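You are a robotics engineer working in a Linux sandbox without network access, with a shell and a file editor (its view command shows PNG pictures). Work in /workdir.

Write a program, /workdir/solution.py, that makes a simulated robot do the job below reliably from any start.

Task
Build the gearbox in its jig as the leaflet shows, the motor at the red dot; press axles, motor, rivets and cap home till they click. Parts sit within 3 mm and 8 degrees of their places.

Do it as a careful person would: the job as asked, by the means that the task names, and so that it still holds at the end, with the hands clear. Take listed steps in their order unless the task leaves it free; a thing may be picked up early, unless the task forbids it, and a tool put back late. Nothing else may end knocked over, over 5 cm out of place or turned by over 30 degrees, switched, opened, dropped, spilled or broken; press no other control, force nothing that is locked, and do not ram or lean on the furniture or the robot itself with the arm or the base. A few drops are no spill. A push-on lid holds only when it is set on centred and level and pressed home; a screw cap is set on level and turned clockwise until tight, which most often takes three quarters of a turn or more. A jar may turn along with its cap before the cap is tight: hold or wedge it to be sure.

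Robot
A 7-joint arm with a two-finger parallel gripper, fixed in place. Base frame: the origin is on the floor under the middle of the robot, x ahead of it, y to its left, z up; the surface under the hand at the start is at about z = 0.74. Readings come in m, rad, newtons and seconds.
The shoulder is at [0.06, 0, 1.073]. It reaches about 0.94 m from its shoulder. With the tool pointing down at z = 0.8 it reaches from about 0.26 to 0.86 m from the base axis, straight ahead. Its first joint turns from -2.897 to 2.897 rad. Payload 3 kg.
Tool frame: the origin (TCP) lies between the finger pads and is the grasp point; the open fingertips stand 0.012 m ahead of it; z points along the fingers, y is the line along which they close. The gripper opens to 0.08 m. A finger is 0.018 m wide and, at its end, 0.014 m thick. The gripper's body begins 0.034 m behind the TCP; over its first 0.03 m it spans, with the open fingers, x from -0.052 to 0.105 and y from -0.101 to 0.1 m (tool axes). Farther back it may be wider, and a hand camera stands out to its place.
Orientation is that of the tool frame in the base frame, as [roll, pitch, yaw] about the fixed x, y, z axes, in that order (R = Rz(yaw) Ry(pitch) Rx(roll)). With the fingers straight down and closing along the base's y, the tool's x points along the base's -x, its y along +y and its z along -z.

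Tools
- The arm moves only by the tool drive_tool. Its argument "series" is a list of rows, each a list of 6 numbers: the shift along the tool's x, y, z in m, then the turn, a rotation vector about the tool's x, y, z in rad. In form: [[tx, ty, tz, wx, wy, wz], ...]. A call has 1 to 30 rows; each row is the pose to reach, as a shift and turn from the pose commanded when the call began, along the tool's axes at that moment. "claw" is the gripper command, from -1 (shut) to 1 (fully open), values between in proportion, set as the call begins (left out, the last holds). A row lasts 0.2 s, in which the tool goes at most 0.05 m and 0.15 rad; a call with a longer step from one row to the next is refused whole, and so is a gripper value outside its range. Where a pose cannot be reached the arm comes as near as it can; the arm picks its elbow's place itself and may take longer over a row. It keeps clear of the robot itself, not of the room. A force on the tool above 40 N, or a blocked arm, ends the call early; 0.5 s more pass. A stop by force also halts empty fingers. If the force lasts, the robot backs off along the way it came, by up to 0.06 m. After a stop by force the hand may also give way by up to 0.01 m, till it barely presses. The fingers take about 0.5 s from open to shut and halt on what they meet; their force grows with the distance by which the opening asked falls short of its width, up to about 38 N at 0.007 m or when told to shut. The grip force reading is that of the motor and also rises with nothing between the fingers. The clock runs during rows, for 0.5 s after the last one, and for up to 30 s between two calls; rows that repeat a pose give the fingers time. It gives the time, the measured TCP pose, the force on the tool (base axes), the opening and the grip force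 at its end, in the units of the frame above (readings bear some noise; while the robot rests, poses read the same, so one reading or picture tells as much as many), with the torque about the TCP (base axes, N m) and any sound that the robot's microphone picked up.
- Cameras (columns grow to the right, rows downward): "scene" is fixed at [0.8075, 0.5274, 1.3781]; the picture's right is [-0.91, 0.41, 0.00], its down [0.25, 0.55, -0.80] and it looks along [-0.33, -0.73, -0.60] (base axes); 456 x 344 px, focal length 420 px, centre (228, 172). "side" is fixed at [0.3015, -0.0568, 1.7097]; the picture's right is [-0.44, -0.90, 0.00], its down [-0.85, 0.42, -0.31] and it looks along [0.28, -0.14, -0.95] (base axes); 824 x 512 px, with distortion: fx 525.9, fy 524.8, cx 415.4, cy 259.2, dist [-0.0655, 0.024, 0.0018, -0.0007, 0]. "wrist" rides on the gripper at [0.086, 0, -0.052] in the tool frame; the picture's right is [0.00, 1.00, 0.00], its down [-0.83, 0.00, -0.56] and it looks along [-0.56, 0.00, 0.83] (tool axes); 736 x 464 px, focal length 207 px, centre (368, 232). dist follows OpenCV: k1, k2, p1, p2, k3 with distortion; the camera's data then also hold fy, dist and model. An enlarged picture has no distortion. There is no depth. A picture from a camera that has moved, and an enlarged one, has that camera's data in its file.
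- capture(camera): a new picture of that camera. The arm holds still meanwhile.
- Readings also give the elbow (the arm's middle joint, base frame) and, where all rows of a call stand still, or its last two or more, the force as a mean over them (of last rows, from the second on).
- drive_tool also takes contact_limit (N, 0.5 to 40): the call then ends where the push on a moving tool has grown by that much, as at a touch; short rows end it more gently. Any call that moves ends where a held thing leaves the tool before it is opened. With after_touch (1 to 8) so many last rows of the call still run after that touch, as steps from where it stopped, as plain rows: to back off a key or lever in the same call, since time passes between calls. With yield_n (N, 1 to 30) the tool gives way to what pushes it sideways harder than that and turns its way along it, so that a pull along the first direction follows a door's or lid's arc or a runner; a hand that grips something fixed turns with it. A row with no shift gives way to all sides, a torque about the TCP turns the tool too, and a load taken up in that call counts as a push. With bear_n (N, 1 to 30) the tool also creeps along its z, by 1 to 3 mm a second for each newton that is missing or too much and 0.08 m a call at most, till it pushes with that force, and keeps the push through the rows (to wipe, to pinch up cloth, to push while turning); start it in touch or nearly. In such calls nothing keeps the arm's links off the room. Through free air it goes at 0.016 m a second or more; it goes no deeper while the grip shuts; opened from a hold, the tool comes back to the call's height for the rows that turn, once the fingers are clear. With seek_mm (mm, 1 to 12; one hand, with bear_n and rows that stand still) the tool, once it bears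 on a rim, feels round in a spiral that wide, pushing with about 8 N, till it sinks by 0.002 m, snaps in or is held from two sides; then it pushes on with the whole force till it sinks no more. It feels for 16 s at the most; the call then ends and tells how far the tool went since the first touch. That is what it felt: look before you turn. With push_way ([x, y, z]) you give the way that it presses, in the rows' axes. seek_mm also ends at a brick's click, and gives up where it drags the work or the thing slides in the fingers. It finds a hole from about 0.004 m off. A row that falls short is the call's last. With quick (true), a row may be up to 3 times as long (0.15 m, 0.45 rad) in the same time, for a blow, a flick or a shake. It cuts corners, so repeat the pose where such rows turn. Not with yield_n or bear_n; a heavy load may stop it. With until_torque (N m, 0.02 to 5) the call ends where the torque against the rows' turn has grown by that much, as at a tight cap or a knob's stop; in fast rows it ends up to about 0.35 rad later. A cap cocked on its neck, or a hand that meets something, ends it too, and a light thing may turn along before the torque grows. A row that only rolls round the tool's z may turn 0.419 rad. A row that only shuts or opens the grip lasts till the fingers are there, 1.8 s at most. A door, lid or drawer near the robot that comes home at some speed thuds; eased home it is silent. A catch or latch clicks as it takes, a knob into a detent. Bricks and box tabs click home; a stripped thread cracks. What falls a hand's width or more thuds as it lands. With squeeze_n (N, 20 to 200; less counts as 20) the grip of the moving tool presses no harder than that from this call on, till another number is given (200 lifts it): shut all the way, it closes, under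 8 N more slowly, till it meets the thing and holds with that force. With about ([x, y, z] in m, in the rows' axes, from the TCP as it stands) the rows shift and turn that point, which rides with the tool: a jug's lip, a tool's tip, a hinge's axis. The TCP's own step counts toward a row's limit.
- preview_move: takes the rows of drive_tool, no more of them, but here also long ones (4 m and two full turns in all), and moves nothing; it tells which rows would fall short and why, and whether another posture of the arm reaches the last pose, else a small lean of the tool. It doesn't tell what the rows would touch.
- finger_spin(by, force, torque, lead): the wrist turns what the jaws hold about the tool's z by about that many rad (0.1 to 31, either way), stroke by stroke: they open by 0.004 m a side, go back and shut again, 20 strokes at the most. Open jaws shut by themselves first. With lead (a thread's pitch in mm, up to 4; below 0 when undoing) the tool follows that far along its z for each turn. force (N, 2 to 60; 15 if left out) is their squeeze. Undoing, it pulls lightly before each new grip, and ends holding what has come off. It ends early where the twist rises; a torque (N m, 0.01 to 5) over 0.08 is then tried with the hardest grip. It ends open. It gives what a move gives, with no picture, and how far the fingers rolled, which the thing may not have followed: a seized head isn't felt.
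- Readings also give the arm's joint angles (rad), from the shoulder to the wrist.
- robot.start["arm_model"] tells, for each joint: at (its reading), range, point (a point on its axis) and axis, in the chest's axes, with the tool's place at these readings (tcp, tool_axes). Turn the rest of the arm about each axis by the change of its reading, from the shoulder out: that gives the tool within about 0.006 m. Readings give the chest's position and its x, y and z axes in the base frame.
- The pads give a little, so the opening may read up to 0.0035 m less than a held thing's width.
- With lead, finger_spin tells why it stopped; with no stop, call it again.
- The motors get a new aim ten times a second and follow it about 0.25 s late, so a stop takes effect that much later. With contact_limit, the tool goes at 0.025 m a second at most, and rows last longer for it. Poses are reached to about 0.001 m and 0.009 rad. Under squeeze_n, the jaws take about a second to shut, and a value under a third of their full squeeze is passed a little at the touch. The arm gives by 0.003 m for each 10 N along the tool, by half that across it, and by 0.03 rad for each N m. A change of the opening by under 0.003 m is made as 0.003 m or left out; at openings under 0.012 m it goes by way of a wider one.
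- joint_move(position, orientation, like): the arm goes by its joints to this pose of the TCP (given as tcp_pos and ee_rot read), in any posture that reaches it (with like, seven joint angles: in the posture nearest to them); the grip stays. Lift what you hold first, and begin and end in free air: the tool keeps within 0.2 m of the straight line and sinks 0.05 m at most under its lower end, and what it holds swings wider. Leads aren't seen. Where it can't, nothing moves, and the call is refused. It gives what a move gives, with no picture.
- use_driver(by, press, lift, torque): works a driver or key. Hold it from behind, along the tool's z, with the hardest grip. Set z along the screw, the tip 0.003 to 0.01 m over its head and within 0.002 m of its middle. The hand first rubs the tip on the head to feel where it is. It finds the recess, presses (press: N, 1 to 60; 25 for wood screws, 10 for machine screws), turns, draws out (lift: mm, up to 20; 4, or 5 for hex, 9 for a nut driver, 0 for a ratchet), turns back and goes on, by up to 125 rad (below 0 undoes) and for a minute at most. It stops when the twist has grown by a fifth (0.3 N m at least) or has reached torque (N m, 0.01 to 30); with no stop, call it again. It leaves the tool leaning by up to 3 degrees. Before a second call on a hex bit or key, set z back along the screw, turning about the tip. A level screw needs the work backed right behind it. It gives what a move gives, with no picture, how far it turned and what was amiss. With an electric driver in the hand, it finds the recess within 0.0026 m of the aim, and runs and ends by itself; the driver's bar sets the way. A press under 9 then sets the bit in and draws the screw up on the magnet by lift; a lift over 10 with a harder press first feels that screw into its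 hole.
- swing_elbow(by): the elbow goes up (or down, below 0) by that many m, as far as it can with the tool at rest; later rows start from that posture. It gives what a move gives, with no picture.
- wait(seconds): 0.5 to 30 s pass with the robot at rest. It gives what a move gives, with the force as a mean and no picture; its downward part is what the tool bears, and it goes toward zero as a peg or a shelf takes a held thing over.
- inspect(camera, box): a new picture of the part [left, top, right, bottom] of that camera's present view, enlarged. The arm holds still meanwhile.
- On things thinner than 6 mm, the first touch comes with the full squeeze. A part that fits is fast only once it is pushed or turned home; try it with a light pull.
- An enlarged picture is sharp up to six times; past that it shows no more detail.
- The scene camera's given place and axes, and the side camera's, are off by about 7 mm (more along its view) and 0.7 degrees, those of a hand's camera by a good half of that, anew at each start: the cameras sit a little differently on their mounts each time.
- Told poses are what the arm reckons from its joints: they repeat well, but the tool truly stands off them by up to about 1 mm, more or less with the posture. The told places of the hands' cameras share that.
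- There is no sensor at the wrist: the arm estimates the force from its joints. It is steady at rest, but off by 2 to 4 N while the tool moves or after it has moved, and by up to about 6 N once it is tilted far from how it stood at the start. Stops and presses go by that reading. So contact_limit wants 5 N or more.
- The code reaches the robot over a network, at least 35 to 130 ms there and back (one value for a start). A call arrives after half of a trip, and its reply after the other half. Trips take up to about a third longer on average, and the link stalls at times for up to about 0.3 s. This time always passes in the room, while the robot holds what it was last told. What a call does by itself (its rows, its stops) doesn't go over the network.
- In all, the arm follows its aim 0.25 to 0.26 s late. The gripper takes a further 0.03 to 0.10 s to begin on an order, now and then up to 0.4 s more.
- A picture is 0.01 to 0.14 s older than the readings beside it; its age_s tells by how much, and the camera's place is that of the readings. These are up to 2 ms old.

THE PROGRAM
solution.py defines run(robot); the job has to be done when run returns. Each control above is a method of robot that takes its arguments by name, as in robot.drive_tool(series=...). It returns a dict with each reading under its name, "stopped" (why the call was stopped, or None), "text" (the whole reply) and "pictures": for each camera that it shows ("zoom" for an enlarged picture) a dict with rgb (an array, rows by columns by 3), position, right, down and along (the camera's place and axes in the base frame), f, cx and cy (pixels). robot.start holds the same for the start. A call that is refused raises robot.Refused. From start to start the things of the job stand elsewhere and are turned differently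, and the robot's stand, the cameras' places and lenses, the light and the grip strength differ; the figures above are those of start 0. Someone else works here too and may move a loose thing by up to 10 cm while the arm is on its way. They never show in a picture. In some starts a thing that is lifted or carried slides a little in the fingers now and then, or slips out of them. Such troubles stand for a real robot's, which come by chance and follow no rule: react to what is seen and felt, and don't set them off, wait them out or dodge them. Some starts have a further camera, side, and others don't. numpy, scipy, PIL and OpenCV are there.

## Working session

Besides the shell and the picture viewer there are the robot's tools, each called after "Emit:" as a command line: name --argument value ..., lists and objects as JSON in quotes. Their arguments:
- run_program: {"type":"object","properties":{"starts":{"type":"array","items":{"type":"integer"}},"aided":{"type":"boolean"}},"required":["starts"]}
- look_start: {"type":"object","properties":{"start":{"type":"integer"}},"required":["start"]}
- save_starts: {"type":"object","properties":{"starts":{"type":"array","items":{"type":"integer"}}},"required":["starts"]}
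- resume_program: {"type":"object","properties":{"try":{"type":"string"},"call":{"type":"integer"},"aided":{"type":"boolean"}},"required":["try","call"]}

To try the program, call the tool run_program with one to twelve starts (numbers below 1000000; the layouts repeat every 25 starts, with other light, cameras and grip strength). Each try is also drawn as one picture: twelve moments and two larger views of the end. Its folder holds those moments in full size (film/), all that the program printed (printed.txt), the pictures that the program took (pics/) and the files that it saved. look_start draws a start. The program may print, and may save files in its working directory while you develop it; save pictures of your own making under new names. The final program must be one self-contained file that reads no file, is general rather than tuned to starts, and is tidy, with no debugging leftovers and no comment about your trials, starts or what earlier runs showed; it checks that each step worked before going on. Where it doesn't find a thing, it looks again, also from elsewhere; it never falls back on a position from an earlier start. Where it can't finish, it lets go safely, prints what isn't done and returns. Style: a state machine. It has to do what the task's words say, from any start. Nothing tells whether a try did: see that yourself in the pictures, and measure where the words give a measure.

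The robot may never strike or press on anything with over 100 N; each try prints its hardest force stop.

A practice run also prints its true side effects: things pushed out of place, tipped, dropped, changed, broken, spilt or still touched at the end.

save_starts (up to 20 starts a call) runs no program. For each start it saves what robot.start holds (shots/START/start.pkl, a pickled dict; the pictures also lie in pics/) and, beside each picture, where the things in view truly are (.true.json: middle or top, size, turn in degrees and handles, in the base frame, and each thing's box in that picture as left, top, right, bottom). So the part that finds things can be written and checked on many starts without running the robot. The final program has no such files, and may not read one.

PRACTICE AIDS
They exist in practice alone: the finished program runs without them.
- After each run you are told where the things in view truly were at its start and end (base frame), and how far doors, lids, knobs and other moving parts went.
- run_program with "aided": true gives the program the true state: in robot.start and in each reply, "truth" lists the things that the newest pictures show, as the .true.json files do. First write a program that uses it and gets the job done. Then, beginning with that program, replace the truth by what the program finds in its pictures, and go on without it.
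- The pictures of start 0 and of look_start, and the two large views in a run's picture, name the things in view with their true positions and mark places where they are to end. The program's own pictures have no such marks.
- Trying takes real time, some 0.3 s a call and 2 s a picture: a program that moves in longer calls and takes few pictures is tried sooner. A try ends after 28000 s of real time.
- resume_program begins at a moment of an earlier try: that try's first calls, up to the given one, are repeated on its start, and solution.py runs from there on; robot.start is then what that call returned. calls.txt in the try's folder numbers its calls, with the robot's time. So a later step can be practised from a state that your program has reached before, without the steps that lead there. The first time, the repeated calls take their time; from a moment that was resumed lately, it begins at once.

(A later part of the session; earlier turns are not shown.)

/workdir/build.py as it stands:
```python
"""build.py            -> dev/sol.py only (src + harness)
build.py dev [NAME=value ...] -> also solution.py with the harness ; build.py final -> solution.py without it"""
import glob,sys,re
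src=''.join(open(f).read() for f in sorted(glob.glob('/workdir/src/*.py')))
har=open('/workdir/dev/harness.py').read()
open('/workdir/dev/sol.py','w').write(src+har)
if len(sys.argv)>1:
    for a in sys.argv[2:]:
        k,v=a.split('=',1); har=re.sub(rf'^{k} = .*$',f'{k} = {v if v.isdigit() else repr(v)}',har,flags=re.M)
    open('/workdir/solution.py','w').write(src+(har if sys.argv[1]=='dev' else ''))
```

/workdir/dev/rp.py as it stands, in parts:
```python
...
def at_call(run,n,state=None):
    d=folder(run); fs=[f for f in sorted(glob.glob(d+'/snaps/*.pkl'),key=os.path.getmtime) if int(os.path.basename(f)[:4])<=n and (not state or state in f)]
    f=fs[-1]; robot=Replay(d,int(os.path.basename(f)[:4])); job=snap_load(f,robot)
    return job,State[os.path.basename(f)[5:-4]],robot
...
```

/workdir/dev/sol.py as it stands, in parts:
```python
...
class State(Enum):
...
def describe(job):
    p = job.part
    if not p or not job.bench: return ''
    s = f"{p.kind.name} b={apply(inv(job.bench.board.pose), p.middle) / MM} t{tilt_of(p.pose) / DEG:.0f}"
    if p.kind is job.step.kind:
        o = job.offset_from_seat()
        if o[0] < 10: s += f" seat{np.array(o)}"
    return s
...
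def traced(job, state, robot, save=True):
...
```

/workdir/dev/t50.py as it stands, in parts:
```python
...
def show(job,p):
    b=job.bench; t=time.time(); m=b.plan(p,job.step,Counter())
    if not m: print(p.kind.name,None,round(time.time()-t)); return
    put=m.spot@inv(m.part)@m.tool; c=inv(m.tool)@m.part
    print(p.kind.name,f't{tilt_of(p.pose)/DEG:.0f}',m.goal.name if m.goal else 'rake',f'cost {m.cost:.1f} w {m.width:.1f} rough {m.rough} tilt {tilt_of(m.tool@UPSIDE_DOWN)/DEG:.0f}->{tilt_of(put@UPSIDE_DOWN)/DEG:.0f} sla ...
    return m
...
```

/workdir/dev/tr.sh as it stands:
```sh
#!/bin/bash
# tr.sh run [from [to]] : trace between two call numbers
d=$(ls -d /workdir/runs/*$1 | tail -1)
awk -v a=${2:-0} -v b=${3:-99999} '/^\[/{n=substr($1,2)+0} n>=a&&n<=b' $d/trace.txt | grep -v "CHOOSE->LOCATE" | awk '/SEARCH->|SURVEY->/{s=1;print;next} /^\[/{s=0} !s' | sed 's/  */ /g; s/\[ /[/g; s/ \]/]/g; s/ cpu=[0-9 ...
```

```bash
cd /workdir && cat src/f_plan.py; cat dev/harness.py; cat dev/exp.py; cat dev/t50.py
```

```text
# ---------------------------------------------------------------- room for the hand

def skin(sections, spacing):
    """Points over a body whose sections across z are rectangles (z, x0, x1, y0, y1); the first one is its face."""
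    sections = np.array(sections, float)
    points = []
    for i, (a, b) in enumerate(zip(sections, sections[1:])):
        for t in np.linspace(0, 1, math.ceil(abs(b[0] - a[0]) / (1.5 * spacing)) + 1)[min(i, 1):]:
            z, x0, x1, y0, y1 = a + t * (b - a)
            xs, ys = (np.linspace(lo, hi, math.ceil(abs(hi - lo) / spacing) + 1) for lo, hi in ((x0, x1), (y0, y1)))
            points += [(x, y, z) for x in xs for y in ys
                       if z == sections[0, 0] or x in (xs[0], xs[-1]) or y in (ys[0], ys[-1])]
    return np.array(points) * MM


def finger_points(shut, opened):
    """The space that both fingers sweep between two openings (mm)."""
    inner, outer = shut / 2, opened / 2
    one = np.vstack([skin([(12, -9, 9, inner, outer + 14), (-2, -9, 9, inner, outer + 18)], 3.5),
                     skin([(-8, -10, 10, inner, outer + 21), (-20, -10.5, 10.5, inner, outer + 26)], 6)])
    return np.vstack([one, one * (1, -1, 1)])


BODY = np.vstack([
    skin([(-36, -20, 20, -98, 98), (-50, -22, 22, -102, 102)], 11),
    skin([(-70, -26, 26, -104, 104), (-126, -33, 33, -104, 104)], 26),
    skin([(-45, -52, -20, -19, 19), (-85, -52, -20, -19, 19)], 11),
    skin([(-49, 86, 93, -14, 14), (-59, 72, 105, -14, 14), (-72, 70, 111, -14, 14), (-90, 50, 100, -14, 14)], 11),
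    *(circle(14) * 58 * MM - EZ * depth * MM for depth in range(120, 300, 35))])
SIGHT = np.linspace((25, 0, -8), (80, 0, -48), 10) * MM     # from the camera to the fingers


class Relief:
    """The height of everything round a place, widened by each of some margins."""

    def __init__(self, heights, origin, cell, margins):
        self.origin, self.cell = origin, cell
        self.maps = [cv2.dilate(heights, disc(margin * MM / cell)) for margin in margins]

    def room(self, points):
        """For each margin, by how much the rows of points stay above everything."""
        cells = ((points[..., :2] - self.origin) / self.cell + 0.5).astype(np.int32).clip(0, len(self.maps[0]) - 1)
        index = cells[..., 1] * len(self.maps[0]) + cells[..., 0]
        return [(points[..., 2] - heights.ravel()[index]).min(-1) for heights in self.maps]

    def clearance(self, tools, points):
        """The same for points that ride on each of many poses of the tool."""
        return np.hstack([self.room(carried(tools[i:i + 64], points)) for i in range(0, len(tools), 64)])

    def skim(self, tools, load, floor):
        """A row of poses, raised or lowered to pass just over everything: a part that slips must not fall far."""
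        points = carried(tools, load)
        room = np.minimum(self.room(points)[-1] - 11 * MM, points[..., 2].min(1) - floor - 25 * MM)
        room[[0, -1]] = np.minimum(room[[0, -1]], 0)
        apart = np.abs(np.subtract.outer(*[np.arange(len(tools))] * 2))
        heights = (tools[:, 2, 3] - room - np.maximum(apart - 1, 0) * 10 * MM).max(1)
        return [moved(T, EZ * (height - T[2, 3])) for T, height in zip(tools, heights)]


def carried(tools, points):
    return points.astype(np.float32) @ tools[:, :3, :3].transpose(0, 2, 1).astype(np.float32) + \
        tools[:, None, :3, 3].astype(np.float32)


@dataclass
class Site:
    """Rates poses of the tool near one place: how well the arm reaches them and how much room the hand has."""
    joints: Kinematics
    near: Relief
    far: Relief
    failed: list
    most_tilt: float = 60 * DEG

    def reach(self, tools):
        keys = np.round(np.hstack([tools[:, :3, 3] / (8 * MM), tools[:, :3, 1:3].reshape(-1, 6) * 40]))
        _, chosen, back = np.unique(keys, axis=0, return_index=True, return_inverse=True)
        q, room = self.joints.solve(tools[chosen])
        cost = (np.maximum(0.35 - room, 0) / 0.25) ** 2 + (np.maximum(np.abs(q[:, 4]) - 1.7, 0) / 0.5) ** 2
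        return np.where((room > 0.06) & (self.far.room(self.joints.wrist_skin(q))[0] > 0), cost, np.inf)[back.ravel()]

    def body(self, tools):
        tight, wide = self.far.clearance(tools, BODY)
        cost = 0.4 * (wide < 2.4 * MM) + 0.4 * np.maximum(1 - tight / (8 * MM), 0)
        cost += 1.5 * (self.far.clearance(tools, SIGHT)[0] < 0)
        return np.where(tight > 2.4 * MM, cost, np.inf)

    def fingers(self, tools, points):
        rooms = self.near.clearance(tools, points) < 0.6 * MM
        return np.where(rooms[0], np.inf, 0.8 * rooms[1] + 0.3 * rooms[2])

    def aloft(self, tools, points):
        return np.where(self.far.clearance(tools, points)[1] > 10 * MM, 0.0, np.inf)

    def rate(self, tools, points, aloft=False):
        shape = tools.shape[:-2]
        tools = tools.reshape(-1, 4, 4)
        tilt = np.arccos(np.clip(-tools[:, 2, 2], -1, 1))
        bearing = self.joints.bearing(tools[:, :3, 3])
        turned = 1 + tools[:, 0, 0] * np.cos(bearing) + tools[:, 1, 0] * np.sin(bearing)
        cost = np.where(tilt < self.most_tilt, 0.6 * (tilt / (30 * DEG)) ** 2 + 0.12 * turned, np.inf)
        for T in self.failed:
            near = np.linalg.norm(tools[:, :3, 3] - T[:3, 3], axis=1) < 0.045
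            cost += 2.5 * near * ((tools[:, :3, :3] * T[:3, :3]).sum((1, 2)) > 1 + 2 * math.cos(20 * DEG))
        for test in (self.reach, self.body, lambda rows: (self.aloft if aloft else self.fingers)(rows, points)):
            left = np.isfinite(cost)
            if left.any():
                cost[left] += test(tools[left])
        return cost.reshape(shape)


# ---------------------------------------------------------------- grasps

OPENING = 6.0           # by how many mm the fingers stand wider than a part
LEANS = np.array([0, 4, 8, 12, 16, 20, 25, 30, 34, 38, 42, 45, 48, 50, 52]) * DEG
RISES = np.r_[-4, -2, 0.8, 1.6, 2.6, 4, 5.5, 7, 8.5, 10, 11.2, 12.5, 14:28:2, 27.5]  # of the fingertips over a part's underside, in mm
PAD_CORNERS = np.array([(x, 0, z) for x in (-9, 9) for z in (12, -6)]) * MM


@dataclass
class Grasp:
    cost: float
    tool: np.ndarray        # where the tool takes the part
    part: np.ndarray        # the part's pose at that moment
    width: float
    rough: bool = False         # good only to move the part to a free spot
    goal: object = None
    spot: np.ndarray = None     # the part's pose when it is let go, or set down to rake
    end: np.ndarray = None      # its pose when it has raked


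def tilt_of(T):
    return angle_between(T[:3, 2], EZ)


def spins(centre, count):
    """Turns about the upright line through a point."""
    return np.array([pose(centre) @ flat_pose(0, 0, 0, a) @ pose(-centre) for a in np.arange(count) * 2 * math.pi / count])


def settled(kind, T, within=5):
    """A part's pose, stood plumb where it is so within some degrees; a round one with its y level."""
    middle, axis = at(T, z=kind.height / 2), T[:3, 2]
    if abs(axis[2]) > math.cos(within * DEG) and not kind.length:
        axis = EZ * np.sign(axis[2])
    return pose(middle - axis * kind.height / 2 * MM, frame_along(axis, -EZ if kind.round else T[:3, 0]))


def lies_thin(kind, T):
    """Whether the fingers have to touch the ground to get hold of a part."""
    return kind is AXLE and abs(T[2, 2]) < 0.2


def sections(kind, T):
    """By what a part may be held: a white gear by its pinion unless that is down, by its wheel unless it lies flat."""
    if kind is not GEAR or T[2, 2] > 0.8:
        return [kind]
    return [WHEEL] if T[2, 2] < -0.7 else [GEAR, WHEEL]


def closings(kind, T):
    """The ways to close on a part: direction, width, the points that the pads may meet, their weight, a cost."""
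    zs = np.arange(kind.band[0] + 0.25, kind.band[1], 0.5)
    line = np.outer(zs, EZ) * MM
    share = 0.5 / min(9.0, kind.band[1] - kind.band[0])
    plumb = abs(T[2, 2]) > math.cos(5 * DEG)
    if kind.length:
        strip = np.vstack([line + EX * x * MM for x in np.arange(-kind.length / 2, kind.length / 2, 2)])
        ways = [(T[:3, 1], kind.width, strip, share / 8, 0.0)]
    elif kind is MOTOR and plumb:
        ways = [(T[:3, :3] @ direction(a * DEG), 20, line, share, c) for a, c in ((90, 0.0), (65, 0.4), (115, 0.4))]
        ways.append((T[:3, 0], 14.5, line, share, 0.2))
    elif kind is MOTOR:
        across = unit(np.cross(EZ, T[:3, 2]))
        ways = [(across, 20, line, share, 0.0) if abs(across @ T[:3, 1]) > 0.75 else (T[:3, 0], 14.5, line, share, 0.3)]
    elif lies_thin(kind, T):
        ways = [(T[:3, 1], kind.width, line - 1.2 * MM * EX, 4 * share, 0.0)]
    else:
        ways = [(T[:3, 1], kind.width, line, share, 0.0)]
    if abs(T[2, 2]) < 0.35 and not kind.length and not kind.shelf and kind is not AXLE:
        face = np.vstack([circle(12) * r * MM for r in (0.6, 1.4)]) + EZ * kind.height / 2 * MM
        ways.append((T[:3, 2], kind.height, face, 1 / 24, 1.5))
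    if kind.round and plumb:
        return ways
    return [(side * way[0], *way[1:]) for way in ways for side in SIDES]


def grip_costs(kind, T, R, places, patch, weight, least):
    """How poorly the pads hold a part with the tool turned by R at each place; infinite where they meet too little."""
    seen = (patch @ R - (places @ R)[:, None]) / MM
    inside = np.minimum(np.minimum(9 - np.abs(seen[..., 0]), 12 - seen[..., 2]), seen[..., 2] + 6)
    cover = np.clip(inside / 2, 0, 1) * weight
    share = cover.sum(1)
    contact = (cover[:, None] @ seen)[:, 0] / np.maximum(share, 1e-9)[:, None]
    cost = 3 * (1 - np.minimum(share, 1)) ** 2 + 0.3 * (contact[:, 0] / 6) ** 2 + 0.2 * ((contact[:, 2] - 6) / 6) ** 2
    good = (share > least) & (places @ R[:, 2] - (apply(T, kind.shape.corners) @ R[:, 2]).min() < 31 * MM)
    if kind.shelf:
        good &= (places - T[:3, 3]) @ T[:3, 2] + (PAD_CORNERS @ R.T @ T[:3, 2]).min() > (kind.shelf + 0.6) * MM
    return np.where(good, cost, np.inf)


def holds(kind, T, closing, patch, weight, least=0.25):
    """Poses of the tool that close along one direction on a part, and the cost of each for its grip."""
    patch = apply(T, patch)
    middle = patch.mean(0)
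    base = frame_along(np.cross(np.cross(closing, -EZ), closing), np.cross(closing, -EZ))
    ahead, down = base[:, 0], base[:, 2]
    lowest = (apply(T, kind.shape.corners) @ down).max()
    if kind.shelf and T[2, 2] > 0.99:
        lowest = at(T, z=kind.shelf) @ down
    span = np.abs((patch - middle) @ ahead).max() / MM
    shifts = np.arange(-60, 61, 10.0) if kind.length else np.arange(-24, 24.1, 1.5)
    shifts = shifts[np.abs(shifts) < span + (0 if kind.length else 7)]
    offsets = np.array([ahead * shift - down * rise for shift, rise in itertools.product(shifts, RISES)]) * MM
    tools, costs = [], []
    for lean in np.r_[-LEANS[:0:-1], LEANS]:
        R = base @ rot(EY * lean)
        centre = R @ np.array([-5.5 * np.sin(2 * lean), 0, 7]) * MM
        depth = lowest - (PAD_CORNERS @ R.T @ down).max() - middle @ down
        tools.append(np.tile(pose(middle - ahead * (centre @ ahead) + down * depth, R), (len(offsets), 1, 1)))
        tools[-1][:, :3, 3] += offsets
        costs.append(grip_costs(kind, T, R, tools[-1][:, :3, 3], patch, weight, least))
    tools, cost = np.concatenate(tools), np.concatenate(costs)
    if kind.length:
        cost += (((tools[:, :3, 3] - middle) @ ahead) / (40 * MM)) ** 2
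    return tools[np.isfinite(cost)], cost[np.isfinite(cost)]


def ways_to_take(kind, T, site):
    """For each way of closing, the holds that have room, cheapest first."""
    T = settled(kind, T)
    turns = spins(T[:3, 3], 24 if kind.round and abs(T[2, 2]) > 0.9999 else 1)
    for section in sections(kind, T):
        for closing, width, patch, weight, extra in closings(section, T):
            tools, cost = holds(section, T, closing, patch, weight)
            if len(tools):
                rated = site.rate(turns @ tools[:, None], finger_points(width, width + OPENING))
                cost = cost + extra + rated.min(1) + (closing[2] / 0.2) ** 2
                best = rated.argmin(1)
                order = [i for i in np.argsort(cost) if np.isfinite(cost[i])]
                yield [Grasp(cost[i], turns[best[i]] @ tools[i], turns[best[i]] @ T, width) for i in order]


def rough_ways(kind, T, site, slant):
    """Holds that leave the part's pose in the hand in doubt: the case by a post, a small part askew.

    The line along which the fingers close rises by slant (degrees), which gets the hand into a corner.
    """
    if kind is CASE and not slant:
        for place in POSTS:
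            for grasps in ways_to_take(POST, T @ pose(np.r_[place, 0] * MM), site):
                yield [Grasp(g.cost, g.tool, T, g.width, True) for g in grasps]
    elif not kind.length and (slant or tilt_of(T) > 5 * DEG):
        kind = kind if tilt_of(T) < 5 * DEG else replace(kind, shelf=0)
        corners = apply(T, kind.shape.corners)
        corners = corners[kind.shape.corners[:, 2] > kind.shelf * MM] if kind.shelf else corners
        for angle in np.arange(0, 360, 15) * DEG:
            closing = unit(direction(angle) + EZ * math.tan(slant * DEG))
            across = corners @ closing
            centre = at(T, z=kind.height / 2)
            centre[2] = max(centre[2], corners[:, 2].max() - 5 * MM) if slant else centre[2]
            centre += closing * ((across.max() + across.min()) / 2 - centre @ closing)
            patch = apply(inv(T), centre + np.array(list(itertools.product((-1, 1), repeat=3))) * MM)
            tools, cost = holds(kind, T, closing, patch, 1 / 8, 0.8)
            width = np.ptp(across) / MM
            if len(tools):
                cost = cost + site.rate(tools, finger_points(width, width + OPENING))
                yield [Grasp(cost[i], tools[i], T, width, True) for i in np.argsort(cost) if np.isfinite(cost[i])]


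def cheapest_move(ways, goal, site, best=None):
    """The grasp, and the pose among a goal's, that together cost least, or else the best so far."""
    for grasps in ways:
        for start in range(0, len(grasps), 40):
            batch = grasps[start:start + 40]
            if best and batch[0].cost + goal.costs.min() >= best.cost:
                break
            width = batch[0].width
            in_part = np.array([inv(g.part) @ g.tool for g in batch])
            fingers = finger_points(width, width + OPENING - 2)
            cost = site.rate(goal.poses @ in_part[:, None], fingers) + goal.costs
            if goal.ends is not None:
                cost += site.rate(goal.ends @ in_part[:, None], fingers)
            cost += np.array([g.cost for g in batch])[:, None]
            i, j = np.unravel_index(cost.argmin(), cost.shape)
            if cost[i, j] < (best.cost if best else np.inf):
                end = None if goal.ends is None else goal.ends[j]
                best = replace(batch[i], cost=cost[i, j], goal=goal, spot=goal.poses[j], end=end)
    return best


# ---- development harness (not part of the final program)
import pickle, time, os, sys, traceback, io
np.set_printoptions(precision=2, suppress=True, linewidth=170)
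_G = globals()
def _named():
    d = {}
    for k, v in list(_G.items()):
        if isinstance(v, (Kind, Shape, Step)) or isinstance(v, type) and v.__module__ == __name__: d[k] = v
        if k in ('SLEEVES', 'STEPS'):
            for i, x in enumerate(v): d[f'{k}{i}'] = x
    return d
def snap_dump(job, path):
    import copy
    ids = {id(v): k for k, v in _named().items()}; ids[id(job.robot)] = 'robot'
    for views in (job.first_views, job.views):
        if views:
            if not hasattr(views[0], 'file'):
                views[0].file = os.path.basename(path)[:4] + '.views'; vs = [copy.copy(v) for v in views]
                for v in vs: [v.__dict__.pop(k, 0) for k in ('light', 'labels')]; v.weight = np.float32(1); v.hand = []; v.rgb = cv2.imencode('.png', v.rgb)[1]
                pickle.dump([v.__dict__ for v in vs], open('snaps/' + views[0].file, 'wb')); views[0].file = os.path.abspath('snaps/' + views[0].file)
            ids[id(views)] = views[0].file
    class P(pickle.Pickler):
        def persistent_id(self, o): return ids.get(id(o))
    lens = job.eyes.lens; rgb = lens.rgb; lens.rgb = None; rd = job.arm.reading; job.arm.reading = {k: v for k, v in rd.items() if k != 'pictures'}
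    with open(path, 'wb') as f: P(f).dump(job)
    lens.rgb = rgb; job.arm.reading = rd
def snap_load(path, robot):
    d = _named(); d['robot'] = robot
    class U(pickle.Unpickler):
        def persistent_load(self, k):
            if k not in d:
                d[k] = [View.__new__(View) for _ in range(9)]; f = os.path.dirname(path) + '/' + os.path.basename(k)
                f = f if os.path.exists(f) else max(__import__('glob').glob(os.path.dirname(path) + '/../../*' + os.path.dirname(path)[:-6].split('_')[-1] + '/snaps/' + os.path.basename(k)))
                for v, s in zip(d[k], pickle.load(open(f, 'rb'))): v.__dict__.update(s); v.rgb = cv2.imdecode(v.rgb, 1)
                d[k][0].__dict__.pop('file', 0)
            return d[k]
    job = U(open(path, 'rb')).load()
    for o, k, v in ((job, 'first_views', []), (job, 'views', []), (job, 'mislaid', set()), (job, 'raked', None), (job, 'suspects', []), (job.arm, 'asked', 0.0), (job, 'askew', False), (job, 'pours', 0), (job, 'picks', 0), (job, 'emptying', False), (job.arm, 'blocked', False), (job.bench, 'spares', {}), (job.bench, 'failed', [])):
        if o and not hasattr(o, k): setattr(o, k, v)
    if job.bench and not hasattr(job.bench, 'field'): job.bench.field = job.bench.clutter.field = job.bench.board.pose
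    if job.bench and isinstance(job.bench.fixtures, list):
        job.bench.fixtures = {t.kind: t for t in job.bench.fixtures}; job.bench.fixtures[POT] = Thing(POT, spot_pot(job.first_views, job.bench.field)[1])
    if isinstance(job.mislaid, set): job.mislaid = {k: job.arm.pose[:3, 3] for k in job.mislaid}
    return job
class Recorder:
    def __init__(s, robot, n=0): s._r, s.start, s.Refused, s.n, s.log, s.t = robot, robot.start, robot.Refused, n, {}, 0
    def __getattr__(s, name):
        def call(**kw):
            r = getattr(s._r, name)(**kw); s.n += 1; s.t = r.get('time', s.t)
            keep = dict(r)
            if r.get('pictures'): keep['pictures'] = {c: {k: v for k, v in p.items() if k != 'rgb'} for c, p in r['pictures'].items()}
            s.log[s.n] = (name, kw, keep)
            if name == 'joint_move': LOG(f"    #{s.n} joint_move {r.get('stopped')} q={np.array(r['joint angles'])}")
            if name == 'drive_tool' and (r.get('stopped') or r.get('heard') or 'bear_n' in kw or r['force'][2] > 6):
                LOG(f"    #{s.n} {[f'{k}={v}' for k, v in kw.items() if k not in ('series', 'push_way')]} {str(r.get('stopped') or '')[:40][11:]} {r.get('heard') or ''} p={np.array(r['tcp_pos'])*1000} F={np.round(r['force'])} {r.get('the tool went since the first touch') or ''}")
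            return r
        return call
_LOG = []
def LOG(*a): _LOG.append(' '.join(map(str, a)))
def describe(job):
    p = job.part
    if not p or not job.bench: return ''
    s = f"{p.kind.name} b={apply(inv(job.bench.board.pose), p.middle) / MM} t{tilt_of(p.pose) / DEG:.0f}"
    if p.kind is job.step.kind:
        o = job.offset_from_seat()
        if o[0] < 10: s += f" seat{np.array(o)}"
    return s
_fit_pose, _identify = fit_pose, identify
_quiet = [0]
def fit_pose(views, kind, T, *a, **k):
    R, met = _fit_pose(views, kind, T, *a, **k)
    if not _quiet[0]: LOG(f"    fit {kind.name} met={met:.2f} d={(at(R, z=kind.height/2) - at(T, z=kind.height/2)) / MM} r={rotvec(R @ inv(T)) / DEG}")
    return R, met
def identify(kind, centre, *a, **k):
    _quiet[0] += 1; s, T = _identify(kind, centre, *a, **k); _quiet[0] -= 1
    if k.get('close', True): LOG(f"    identify {kind.name} score={s:.2f} d={(at(T, z=kind.height/2) - centre) / MM} tilt={tilt_of(T) / DEG:.0f}")
    return s, T
_fih = Job.find_in_hand
def find_in_hand(self, view):
    b = self.held; n = len(_LOG); met = _fih(self, view); mets = [l.split('met=')[1][:4] for l in _LOG[n:]]; mets = mets[:1] + mets[-3:]; del _LOG[n:]; z = self.part.kind.height / 2
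    LOG(f"    hand {' '.join(mets)} d={(at(self.held, z=z) - at(b, z=z)) / MM} r={rotvec(self.held @ inv(b)) / DEG} met={met:.2f}"); return met
Job.find_in_hand = find_in_hand
_register = Bench.register
def register(self, views, fixture):
    C, met = _register(self, views, fixture); c = fixture.pose[:3, 3]
    LOG(f"    register met={met:.2f} d={(apply(C, c) - c) / MM} r={heading(C) / DEG:.2f}"); return C, met
Bench.register = register
def traced(job, state, robot, save=True):
    if save: snap_dump(job, f'snaps/{robot.n:04d}_{state.name}.pkl')
    t = time.process_time(); n = robot.n; at_ = len(_LOG)
    nxt = job.enter(state)
    extra = ''
    if state is State.PLAN and job.move:
        m = job.move; put = m.spot @ inv(m.part) @ m.tool; c = inv(m.tool) @ m.part
        extra = f" goal={m.goal.name if m.goal else 'rake'} cost={m.cost:.1f} w={m.width:.1f} rough={m.rough} tilt {angle_between(m.tool[:3, 2], -EZ) / DEG:.0f}->{angle_between(put[:3, 2], -EZ) / DEG:.0f} lift={(m.spot[2, 3] - m.goal.seat[2, 3]) / MM if m.goal else 0:.1f} mid={at(c, z=job.part.kind.height / 2) / MM}"
    if state is State.PICK: extra = f" gap={job.arm.gap / MM:.1f}"
    if state in (State.SURVEY, State.SEARCH) and job.bench:
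        extra = ' ' + '; '.join(f"{p.kind.name}{np.round(apply(inv(job.bench.board.pose), p.middle) / MM).astype(int)}{f'{p.score:.2f}'[1:] if p.score < 1 else ''}" for p in job.bench.loose) + f" fix={job.eyes.fix[:3, 3] / MM}{rotvec(job.eyes.fix) / DEG}"
    _LOG.insert(at_, f"[{n}] {state.name}->{nxt.name} {describe(job)}{extra} q3={job.arm.reading['joint angles'][2]:.2f} cpu={time.process_time() - t:.1f} t={robot.t:.0f}")
    return nxt
RESUME = None
STOP_AFTER = 99
def run(robot):
    os.makedirs('snaps', exist_ok=True); t0 = time.process_time(); counts = Counter()
    if RESUME:
        robot = Recorder(robot, int(os.path.basename(RESUME)[:4])); job = snap_load(RESUME, robot); state = State[os.path.basename(RESUME)[5:-4]]
    else:
        pickle.dump(robot.start, open('start.pkl', 'wb')); robot = Recorder(robot); job = Job(robot); state = State.SURVEY
    try:
        while state is not State.DONE:
            counts[state.name] += 1
            state = traced(job, state, robot)
            open('trace.txt', 'w').write('\n'.join(_LOG) + '\n')
            if job.bench and len(job.bench.built) >= STOP_AFTER and state is State.CHOOSE: state = State.FINISH
    except Exception:
        LOG(traceback.format_exc()); print(traceback.format_exc()[-500:])
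    open('trace.txt', 'w').write('\n'.join(_LOG) + '\n'); pickle.dump(robot.log, open('log.pkl', 'wb'))
    print('built', len(job.bench.built) if job.bench else 0, 'cpu', round(time.process_time() - t0), 'MB', __import__('resource').getrusage(0).ru_maxrss // 1024, {k: counts[k] for k in ('SEARCH', 'LOCATE', 'PICK', 'PRESS')})
"exp.py snapshot file : solution.py = program + harness + the experiment(job, arm, robot) in file"
import sys,subprocess
subprocess.run(['python','/workdir/build.py'])
s=open('/workdir/dev/sol.py').read()+open(sys.argv[2]).read()+f'''
def run(robot):
    robot = Recorder(robot, int(os.path.basename({sys.argv[1]!r})[:4])); job = snap_load({sys.argv[1]!r}, robot)
    try: experiment(job, job.arm, robot)
    except Exception: print(traceback.format_exc()[-700:])
    open('trace.txt', 'w').write('\\n'.join(_LOG) + '\\n'); pickle.dump(robot.log, open('log.pkl', 'wb'))
def P(arm, *a): r = arm.reading; print(*a, np.array(r['tcp_pos']) * 1000, np.array(r['force']), np.array(r['ft_torque']), r.get('heard') or '', str(r['stopped'] or '')[:30])
'''
open('/workdir/solution.py','w').write(s)
from rp import *
def show(job,p):
    b=job.bench; t=time.time(); m=b.plan(p,job.step,Counter())
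    if not m: print(p.kind.name,None,round(time.time()-t)); return
    put=m.spot@inv(m.part)@m.tool; c=inv(m.tool)@m.part
    print(p.kind.name,f't{tilt_of(p.pose)/DEG:.0f}',m.goal.name if m.goal else 'rake',f'cost {m.cost:.1f} w {m.width:.1f} rough {m.rough} tilt {tilt_of(m.tool@UPSIDE_DOWN)/DEG:.0f}->{tilt_of(put@UPSIDE_DOWN)/DEG:.0f} slant {np.arcsin(m.tool[2,1])/DEG:.0f} spot t{tilt_of(m.spot)/DEG:.0f} low {(apply(m.spot,p.kind.shape.corners)[:,2].min()-b.floor)/MM:.1f} mid',at(c,z=p.kind.height/2)/MM,f'{time.time()-t:.0f}s')
    return m
if __name__=='__main__':
    job,st,robot=at_call('021_start7',570,'PLAN'); b=job.bench; b.clutter=Clutter(job.views,b.board.pose,b.things(),16); show(job,job.part)
    job,st,robot=at_call('021_start9',575,'PLAN'); show(job,job.part)
    b=job.bench; spot=at(b.board.pose,-100,-250); b.loose.remove(job.part)
    for kind,tilt in ((GEAR,180),(GEAR,165),(OUTPUT,117),(OUTPUT,180),(SLEEVES[0],90),(SLEEVES[2],90),(CAP,180),(CAP,90),(ROLLER,90),(MOTOR,180),(MOTOR,90),(AXLE,90),(RIVET,90)):
      for yaw in (20,110):
        T=about_middle(kind,spot,rot(EZ*yaw*DEG)@rot(EY*tilt*DEG)); T[2,3]+=b.floor-apply(T,kind.shape.corners)[:,2].min(); p=Thing(kind,T); b.loose.append(p)
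        job.step=next(s for s in STEPS if s.kind is kind); keep=b.built; b.built={s:keep.get(s) or Thing(s.kind,b.seat(s)) for s in STEPS[:STEPS.index(job.step)]}
        show(job,p); b.loose.remove(p); b.built=keep
```

```bash
cd /workdir && python build.py && cd dev && cat > t106.py <<'EOF'
from t50 import *
job,_,_=at_call('043_start309',301,'PLAN'); print(describe(job)); show(job,job.part)
job,_,_=at_call('043_start317',432,'PLAN'); print(describe(job)); m=show(job,job.part)
EOF
python t106.py
```

```text
white gear b=[-289.546 -100.358   27.439] t117
white gear t117 upright cost 6.9 w 35.0 rough False tilt 30->36 slant 0 spot t51 low 0.5 mid [-5.102  0.     9.588] 1s
rivet b=[170.65   88.175   4.966] t90
rivet t90 turn cost 0.2 w 54.0 rough False tilt 1->1 slant 1 spot t1 low 10.5 mid [ 1.023 -0.    -0.238] 12s
```

```bash
cd /workdir && W=200 dev/tr.sh 043_start309 270 330 | head -70
```

```text
[270] PLAN->PICK white gear b=[-125.29 54.55 17.46] t0 goal=seat cost=0.6 w=10.5 rough=False tilt 0->0 lift=20.0 mid=[0. 0. 12.05] t=494
[270] PICK->CARRY white gear b=[-125.29 54.55 17.46] t0 gap=9.5 t=517
 fit white gear met=0.92 d=[0.11 -0.14 0.11] r=[0.05 -0.11 -0.]
[277] CARRY->SEARCH white gear b=[-305.23 -99.86 58.68] t0 seat[0.57 36.79 0.2] t=522
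 #278 [] row 15: the held thing left t p=[621. 177.7 810.] F=[1. -1. 1.] 
[279] SEARCH->CHOOSE white gear b=[-305.23 -99.86 58.68] t0 seat[0.57 36.79 0.2] plate[66 -268 11]; output gear[60 33 23].89; white gear[-25 55 18].82; white gear[-76 55 18].81; roller[148 3 12].93; c
[297] LOCATE->PLAN white gear b=[-289.55 -100.36 27.44] t117 t=554
 register met=0.77 d=[-0.11 -0.31 0.18] r=0.01
 identify white gear score=0.67 d=[-2.74 -6.34 -4.34] tilt=117
[301] PLAN->LOCATE rivet b=[165.23 -243.29 4.93] t90 t=554
[301] LOCATE->PLAN rivet b=[165.21 -243.06 4.93] t90 t=588
 identify rivet score=0.78 d=[0.23 0.02 -0.21] tilt=90
[305] PLAN->PICK rivet b=[165.21 -243.06 4.93] t90 goal=lying cost=9.5 w=9.5 rough=False tilt 0->0 lift=5.4 mid=[-4.5 -0. 7.85] t=588
[305] PICK->CARRY rivet b=[165.21 -243.06 4.93] t90 gap=8.7 t=599
 fit rivet met=0.78 d=[0. 0.56 0.07] r=[-0.04 -0.01 0.03]
[312] CARRY->INSERT rivet b=[165.21 -243.06 4.93] t90 t=604
[313] INSERT->RELEASE rivet b=[165.21 -243.06 4.93] t90 t=607
[314] RELEASE->CHOOSE rivet b=[-328.08 -246.56 5.52] t90 t=609
[316] LOCATE->PLAN white gear b=[-74.95 54.73 17.55] t0 t=616
 identify white gear score=0.80 d=[0.14 -0.64 -0.85] tilt=0
[320] PLAN->PICK white gear b=[-74.95 54.73 17.55] t0 goal=seat cost=2.2 w=10.5 rough=False tilt 4->4 lift=20.0 mid=[7.14 0. 12.18] t=616
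[320] PICK->CARRY white gear b=[-74.95 54.73 17.55] t0 gap=9.5 t=629
 fit white gear met=0.94 d=[0.11 0.44 0.13] r=[-0.06 -0.09 -0.]
[327] CARRY->ALIGN white gear b=[-74.95 54.73 17.55] t0 t=633
[328] ALIGN->INSERT white gear b=[-304.16 -100.87 58.27] t0 seat[0.91 36.38 0.16] t=635
 register met=0.72 d=[0.39 -1.12 0.03] r=-0.03
 hand 0.82 0.51 0.82 0.45 d=[0.12 -0.04 -0.01] r=[0.5 0.11 -0.07] met=0.82
```

```bash
cd /workdir && python build.py dev RESUME=/workdir/runs/043_start309/snaps/0301_PLAN.pkl
```

```text
(no output)
```

Emit:
resume_program --try "043_start309" --call 301

```text
start 309: the program ran to its end; ended at 1541 s after 570 calls; force stops 0; side effects: none; picture: runs/044_start309/film.png
truly, at the start (base frame, m): grey gear case middle [0.464, 0.002, 0.757], turned 43.0 degrees; white gear middle [0.775, -0.003, 0.758], turned -90.0 degrees; white gear middle [0.775, -0.053, 0.758], turned -90.0 degrees; white gear middle [0.775, -0.103, 0.758], turned -90.0 degrees; orange output gear middle [0.754, -0.189, 0.762], turned 112.0 degrees; long red sleeve middle [0.829, 0.167, 0.748], turned -61.0 degrees; middle yellow sleeve middle [0.639, -0.335, 0.746], turned -90.0 degrees; short blue sleeve middle [0.529, 0.105, 0.744], turned -28.0 degrees; blue top plate middle [0.452, -0.194, 0.75], turned -98.0 degrees; black feed roller middle [0.723, -0.276, 0.752], turned -83.0 degrees; small motor middle [0.726, 0.034, 0.752], turned 90.0 degrees; black push rivet middle [0.567, -0.289, 0.745], turned -7.0 degrees; black push rivet middle [0.528, -0.195, 0.745], turned 155.0 degrees; black push rivet middle [0.478, -0.292, 0.745], turned -83.0 degrees; black push rivet middle [0.778, 0.12, 0.745], turned -102.0 degrees; green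 shaft cap middle [0.707, 0.08, 0.744], turned 60.0 degrees
truly, at the end (base frame, m): grey gear case middle [0.62, 0.148, 0.765], turned -90.0 degrees; white gear middle [0.62, 0.178, 0.762], turned 135.0 degrees; white gear middle [0.62, 0.154, 0.766], turned -45.0 degrees; white gear middle [0.62, 0.13, 0.77], turned -36.0 degrees; orange output gear middle [0.62, 0.106, 0.786], turned 160.0 degrees; long red sleeve middle [0.62, 0.178, 0.773], turned 73.0 degrees; middle yellow sleeve middle [0.62, 0.154, 0.775], turned 44.0 degrees; blue top plate middle [0.62, 0.148, 0.783], turned -90.0 degrees; black feed roller middle [0.62, 0.106, 0.791], turned -24.0 degrees; steel axle middle [0.62, 0.13, 0.769], turned -30.0 degrees; small motor middle [0.62, 0.201, 0.772], turned -90.0 degrees; black push rivet middle [0.599, 0.087, 0.784], turned -105.0 degrees; black push rivet middle [0.641, 0.208, 0.784], turned 5.0 degrees; black push rivet middle [0.641, 0.087, 0.784], turned 105.0 degrees; black push rivet middle [0.599, 0.208, 0.784], turned -164.0 degrees; green shaft cap middle [0.62, 0.106, 0.802], turned 59.0 degrees
The gearbox is built.
built 20 cpu 162 MB 292 {'SEARCH': 3, 'LOCATE': 24, 'PICK': 28, 'PRESS': 6}
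```

```bash
cd /workdir && python dev/an.py 044 | cut -c1-420 | head -30; python build.py dev RESUME=/workdir/runs/043_start317/snaps/0432_PLAN.pkl
```

```text
== 044_start309 upright6.9,30/36 
313 white gear: L313(.80 t0) seat0.6,0/0 L333(.73 t0) seat0.6,0/0 L353(.80 t0) seat0.6,0/0 
373 output gear: L373(0.25 t0)>SEARCH SEARCH377 L395(.73 t0) seat0.0,0/0 CARRY406>SEARCH SEARCH408 L426(.76 t0) seat0.0,0/0 
446 motor: L446(.76 t105) lying9.5,8/8 L461(.75 t90) holder6.1,48/42 L479(.65 t0) seat0.8,0/0 C(0.1 0.9 1.0) home1.5,0/0 P16 * 
513 red sleeve: L513(.89 t0) seat0.2,8/8 
533 yellow sleeve: L533(.85 t0) seat0.5,16/16 
554 blue sleeve: L554(.92 t0) seat0.2,0/0 
574 plate: L574(.79 t0) seat0.3,4/4 
594 rivet: L594(.74 t91) lying10.9,1/0 L609(.76 t90) holder7.7,50/40 L630(.73 t0) seat0.3,0/0 A645(h.82 d1.2 r2 g.65) P18 * L656(.83 t90) seat5.7,50/40 C(0.0 1.3 0.3) home0.7,0/0 P17 * L692(.77 t90) lying10.9,0/0 L707(.74 t90) lying13.5,0/0 L722(.75 t90) seat5.4,50/40 C(0.1 1.3 0.2) home0.7,0/0 P18 * L756(.77 t90) seat6.6,45/45 CARRY768>SEARCH THUD768 SEARCH773 L791(.76 t89) seat6.2,45/44 C(0.3 1.2 1.1) home0.7,0/0 P
825 roller: L825(.76 t0) seat0.0,0/0 
848 cap: L848(.91 t0) seat0.2,0/0 P11 *
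```

Emit:
resume_program --try "043_start317" --call 432

```text
start 317: the program ran to its end; ended at 1535 s after 381 calls; force stops 0; side effects: none; picture: runs/045_start317/film.png
truly, at the start (base frame, m): grey gear case middle [0.447, -0.056, 0.757], turned 13.0 degrees; white gear middle [0.776, -0.067, 0.758], turned -89.0 degrees; white gear middle [0.777, -0.117, 0.758], turned -89.0 degrees; white gear middle [0.778, -0.167, 0.758], turned -89.0 degrees; orange output gear middle [0.781, -0.32, 0.762], turned 151.0 degrees; long red sleeve middle [0.688, -0.191, 0.754], turned 39.0 degrees; middle yellow sleeve middle [0.645, -0.281, 0.752], turned -14.0 degrees; short blue sleeve middle [0.694, -0.155, 0.75], turned 49.0 degrees; blue top plate middle [0.575, -0.255, 0.75], turned -92.0 degrees; black feed roller middle [0.471, -0.304, 0.746], turned 167.0 degrees; small motor middle [0.611, -0.084, 0.748], turned 77.0 degrees; black push rivet middle [0.616, -0.2, 0.745], turned 17.0 degrees; black push rivet middle [0.473, -0.24, 0.745], turned -103.0 degrees; black push rivet middle [0.858, -0.37, 0.745], turned -79.0 degrees; black push rivet middle [0.449, 0.107, 0.745], turned 150.0 degrees; green shaft cap middle [0.705, -0.368, 0.744], turned 49.0 degrees
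truly, at the end (base frame, m): grey gear case middle [0.62, 0.097, 0.765], turned -90.0 degrees; white gear middle [0.62, 0.128, 0.762], turned -44.0 degrees; white gear middle [0.62, 0.103, 0.766], turned -22.0 degrees; white gear middle [0.62, 0.079, 0.77], turned -30.0 degrees; orange output gear middle [0.621, 0.055, 0.786], turned -180.0 degrees; long red sleeve middle [0.62, 0.127, 0.773], turned 115.0 degrees; middle yellow sleeve middle [0.62, 0.103, 0.775], turned 60.0 degrees; short blue sleeve middle [0.62, 0.079, 0.777], turned 81.0 degrees; blue top plate middle [0.621, 0.097, 0.783], turned -90.0 degrees; black feed roller middle [0.621, 0.055, 0.791], turned -163.0 degrees; steel axle middle [0.62, 0.079, 0.769], turned -29.0 degrees; small motor middle [0.62, 0.15, 0.772], turned -90.0 degrees; black push rivet middle [0.599, 0.037, 0.784], turned 75.0 degrees; black push rivet middle [0.641, 0.037, 0.784], turned -8.0 degrees; black push rivet middle [0.641, 0.158, 0.784], turned 0.0 degrees; black push rivet middle [0.599, 0.158, 0.784], turned -165.0 degrees
The gearbox is built.
built 20 cpu 87 MB 278 {'SEARCH': 1, 'LOCATE': 14, 'PICK': 19, 'PRESS': 6}
```

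```bash
cd /workdir; python dev/an.py 045 | cut -c1-620 | head -30; W=180 dev/tr.sh 044_start309 365 430 | head -50
```

```text
== 045_start317 turn0.2,1/1 
444 rivet: L444(.77 t90) rake14.0,38/3 L468(.82 t90) lying13.5,4/4 
485 plate: L485(.90 t0) seat0.2,4/4 
507 rivet: L507(.78 t90) holder8.0,52/38 L525(.75 t0) seat0.3,0/0 A537(h.80 d2.3 r3 g.77) P33 C(0.2 1.4 0.5) home0.7,0/0 P18 * L566(.81 t90) seat5.8,50/40 C(0.0 1.4 0.6) home0.7,0/0 P17 * L602(.83 t90) seat5.4,50/40 CARRY613>SEARCH SEARCH615 L633(.79 t91) lying9.4,0/1 L648(.78 t90) seat7.0,42/48 x x C(0.0 1.3 0.4) home0.7,0/0 P16 * L704(.79 t90) seat5.5,50/40 C(0.1 1.3 0.4) home0.7,0/0 P15 * 
739 roller: L739(.87 t0) seat0.0,0/0 
759 cap: L759(.89 t180) lying9.7,42/33 L775(.86 t87) upright6.1,38/32 L790(.92 t0) seat0.2,0/0 P8 *
[365] ALIGN->INSERT white gear b=[-257.48 -99.88 58.26] t0 seat[0.74 28.37 0.28] t=686
 register met=0.65 d=[0.14 -1.24 0.05] r=-0.01
 hand 0.83 0.50 0.83 0.83 d=[0.1 -0.04 0.01] r=[-0.01 -0.01 0.02] met=0.83
[368] INSERT->RELEASE white gear b=[-257.48 -99.88 58.26] t0 seat[0.74 28.37 0.28] t=688
[369] RELEASE->CHECK white gear b=[-257.15 -100.22 42.] t0 seat[0.31 12.11 0.22] t=691
[371] CHECK->CHOOSE white gear b=[-256.84 -100.26 29.89] t0 seat[0. 0. 0.] t=691
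 register met=0.68 d=[-0.32 -1.15 0.23] r=0.05
 fit white gear met=0.90 d=[-0.18 0.15 -0.01] r=[0.09 -0.14 0.]
 fit white gear met=0.89 d=[-0.22 0.11 -2.45] r=[0.04 -0.14 0.]
 fit white gear met=0.35 d=[-0.01 -0.14 -1.93] r=[1.21 0.08 0.01]
 fit white gear met=0.28 d=[-0.13 -0.06 -1.64] r=[0.42 -0.06 -0.04]
 fit white gear met=0.25 d=[0.11 -0.03 -0.68] r=[-0.2 1.67 0.03]
 fit white gear met=0.27 d=[0.06 -0.13 0.76] r=[0.1 0.47 0.]
[373] LOCATE->SEARCH output gear b=[60.34 32.66 22.98] t0 t=700
 identify output gear score=-0.25 d=[14.7 2.1 16.75] tilt=137
[377] SEARCH->CHOOSE output gear b=[60.34 32.66 22.98] t0 plate[66 -268 11]; roller[148 3 12].93; cap[-207 -13 6].99; red sleeve[-294 108 10].86; yellow sleeve[208 -82 5].90; blue 
[395] LOCATE->PLAN output gear b=[14.66 -24.53 22.8] t0 t=739
 identify output gear score=0.73 d=[-0.06 0.68 2.2] tilt=0
[399] PLAN->PICK output gear b=[14.66 -24.53 22.8] t0 goal=seat cost=0.0 w=7.8 rough=False tilt 0->0 lift=7.5 mid=[-0. 0. 11.] t=739
[399] PICK->CARRY output gear b=[14.66 -24.53 22.8] t0 gap=7.0 t=757
 fit output gear met=0.87 d=[-0.35 -0.48 -0.11] r=[-0.16 -0.67 0.06]
[406] CARRY->SEARCH output gear b=[-112.07 -48.57 44.99] t0 t=760
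 #407 [] row 7: the held thing left th p=[671.9 -15.7 794.9] F=[1. 1. 1.] 
[408] SEARCH->CHOOSE output gear b=[-112.07 -48.57 44.99] t0 plate[66 -268 11]; roller[148 3 12].93; cap[-207 -13 6].99; red sleeve[-294 108 10].86; yellow sleeve[208 -82 5].90; bl
[426] LOCATE->PLAN output gear b=[-43.38 -32. 22.89] t0 t=795
 identify output gear score=0.76 d=[-0.03 0.22 2.29] tilt=0
[430] PLAN->PICK output gear b=[-43.38 -32. 22.89] t0 goal=seat cost=0.0 w=7.8 rough=False tilt 0->0 lift=7.5 mid=[-0. 0. 11.] t=795
[430] PICK->CARRY output gear b=[-43.38 -32. 22.89] t0 gap=7.0 t=810
 fit output gear met=0.87 d=[-0.11 0.24 -0.09] r=[-0.16 -0.67 -0.01]
```

```bash
cd /workdir && cat > dev/e_empty.py <<'EOF'
def experiment(job, arm, robot):
    os.makedirs('snaps', exist_ok=True)
    state = State.EMPTY; poured = False
    while state is not State.DONE:
        poured |= state is State.POUR
        state = traced(job, state, robot)
        open('trace.txt', 'w').write('\n'.join(_LOG) + '\n')
        if poured and len(job.bench.built) >= 13 and state is State.CHOOSE: state = State.FINISH
EOF
python dev/exp.py /workdir/runs/043_start317/snaps/0432_PLAN.pkl dev/e_empty.py
```

```text
(no output)
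```

Emit:
resume_program --try "043_start317" --call 432

```text
start 317: the program ran to its end; ended at 1364 s after 279 calls; force stops 0; side effects: none; picture: runs/046_start317/film.png
truly, at the start (base frame, m): grey gear case middle [0.447, -0.056, 0.757], turned 13.0 degrees; white gear middle [0.776, -0.067, 0.758], turned -89.0 degrees; white gear middle [0.777, -0.117, 0.758], turned -89.0 degrees; white gear middle [0.778, -0.167, 0.758], turned -89.0 degrees; orange output gear middle [0.781, -0.32, 0.762], turned 151.0 degrees; long red sleeve middle [0.688, -0.191, 0.754], turned 39.0 degrees; middle yellow sleeve middle [0.645, -0.281, 0.752], turned -14.0 degrees; short blue sleeve middle [0.694, -0.155, 0.75], turned 49.0 degrees; blue top plate middle [0.575, -0.255, 0.75], turned -92.0 degrees; black feed roller middle [0.471, -0.304, 0.746], turned 167.0 degrees; small motor middle [0.611, -0.084, 0.748], turned 77.0 degrees; black push rivet middle [0.616, -0.2, 0.745], turned 17.0 degrees; black push rivet middle [0.473, -0.24, 0.745], turned -103.0 degrees; black push rivet middle [0.858, -0.37, 0.745], turned -79.0 degrees; black push rivet middle [0.449, 0.107, 0.745], turned 150.0 degrees; green shaft cap middle [0.705, -0.368, 0.744], turned 49.0 degrees
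truly, at the end (base frame, m): grey gear case middle [0.62, 0.098, 0.765], turned -90.0 degrees; white gear middle [0.62, 0.128, 0.762], turned -57.0 degrees; white gear middle [0.62, 0.08, 0.77], turned -26.0 degrees; white gear middle [0.62, 0.104, 0.766], turned -33.0 degrees; orange output gear middle [0.621, 0.056, 0.786], turned 139.0 degrees; long red sleeve middle [0.62, 0.128, 0.773], turned 123.0 degrees; middle yellow sleeve middle [0.62, 0.104, 0.775], turned 45.0 degrees; short blue sleeve middle [0.62, 0.08, 0.777], turned -179.0 degrees; blue top plate middle [0.576, -0.255, 0.75], turned -93.0 degrees; black feed roller middle [0.471, -0.304, 0.746], turned 167.0 degrees; steel axle middle [0.62, 0.104, 0.769], turned -29.0 degrees; steel axle middle [0.62, 0.08, 0.769], turned -29.0 degrees; small motor middle [0.62, 0.151, 0.772], turned -90.0 degrees; black push rivet middle [0.473, -0.24, 0.745], turned -103.0 degrees; black push rivet middle [0.816, -0.361, 0.745], turned 43.0 degrees; black push rivet middle [0.449, 0.107, 0.745], turned 150.0 degrees
Not built in: plate, rivet, rivet, rivet, rivet, roller, cap
```

```bash
cd /workdir; python dev/an.py 046 | cut -c1-620 | head -30; grep -n -A12 "EMPTY->PICK" runs/046_start317/trace.txt | cut -c1-200
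```

```text
== 046_start317 
432 blue sleeve: L432(.77 t0) upright3.3,0/0 
447 yellow sleeve: L447(.47 t0) upright3.1,0/0 
462 red sleeve: L462(.86 t0) upright3.2,0/0 CARRY473>SEARCH SEARCH475 
493 output gear: L493(.80 t0) upright3.1,0/0 
508 white gear: L508(.68 t0) upright3.7,0/0 L523(.75 t0) upright3.7,0/0 L556(.83 t0) seat0.6,0/0 pick560>LOCATE[met=0.35 gap=16.0] L568(0.22 t0)>SEARCH SEARCH572 L590(.73 t0) seat0.6,0/0 L610(.79 t0) seat0.6,0/0 
630 output gear: L630(.82 t0) seat0.0,0/0 
650 red sleeve: L650(.92 t0) seat0.1,4/4 
670 yellow sleeve: L670(.88 t0) seat0.0,0/0 
690 blue sleeve: L690(.86 t0) seat0.2,0/0
70:[538] EMPTY->PICK case b=[-293.26  -97.59   25.15] t0 seat[0. 0. 0.] q3=0.30 cpu=0.8 t=1054
71-[538] PICK->CARRY case b=[-293.26  -97.59   25.15] t0 seat[0. 0. 0.] gap=53.3 q3=0.17 cpu=0.7 t=1069
72-    fit case met=0.88 d=[-0.45 -0.17 -0.  ] r=[0.06 0.09 0.26]
73-[545] CARRY->POUR case b=[-293.26  -97.59   25.15] t0 seat[0. 0. 0.] q3=0.50 cpu=0.6 t=1076
74-[546] POUR->CARRY case b=[-293.26  -97.59   25.15] t0 seat[0. 0. 0.] q3=0.50 cpu=0.0 t=1078
75-[547] CARRY->ALIGN case b=[-293.26  -97.59   25.15] t0 seat[0. 0. 0.] q3=0.17 cpu=0.6 t=1084
76-[548] ALIGN->INSERT case b=[-293.7   -98.29   66.21] t0 seat[ 0.83 41.06  0.25] q3=0.15 cpu=0.6 t=1088
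77-    register met=0.95 d=[ 0.42 -0.17 -0.03] r=0.04
78-    hand 0.80 0.81 0.80 0.81 d=[ 0.46  0.31 -0.23] r=[-0.26  0.13  0.25] met=0.80
79-[551] INSERT->RELEASE case b=[-293.7   -98.29   66.21] t0 seat[ 0.83 41.06  0.25] q3=0.15 cpu=0.0 t=1090
80-[552] RELEASE->CHECK case b=[-292.99  -97.22   25.38] t0 seat[0.45 0.23 0.23] q3=0.16 cpu=0.0 t=1094
81-[554] CHECK->CHOOSE case b=[-293.26  -97.59   25.15] t0 seat[0. 0. 0.] q3=0.16 cpu=0.3 t=1094
82-    register met=0.89 d=[ 0.33 -0.09  0.12] r=-0.05
```

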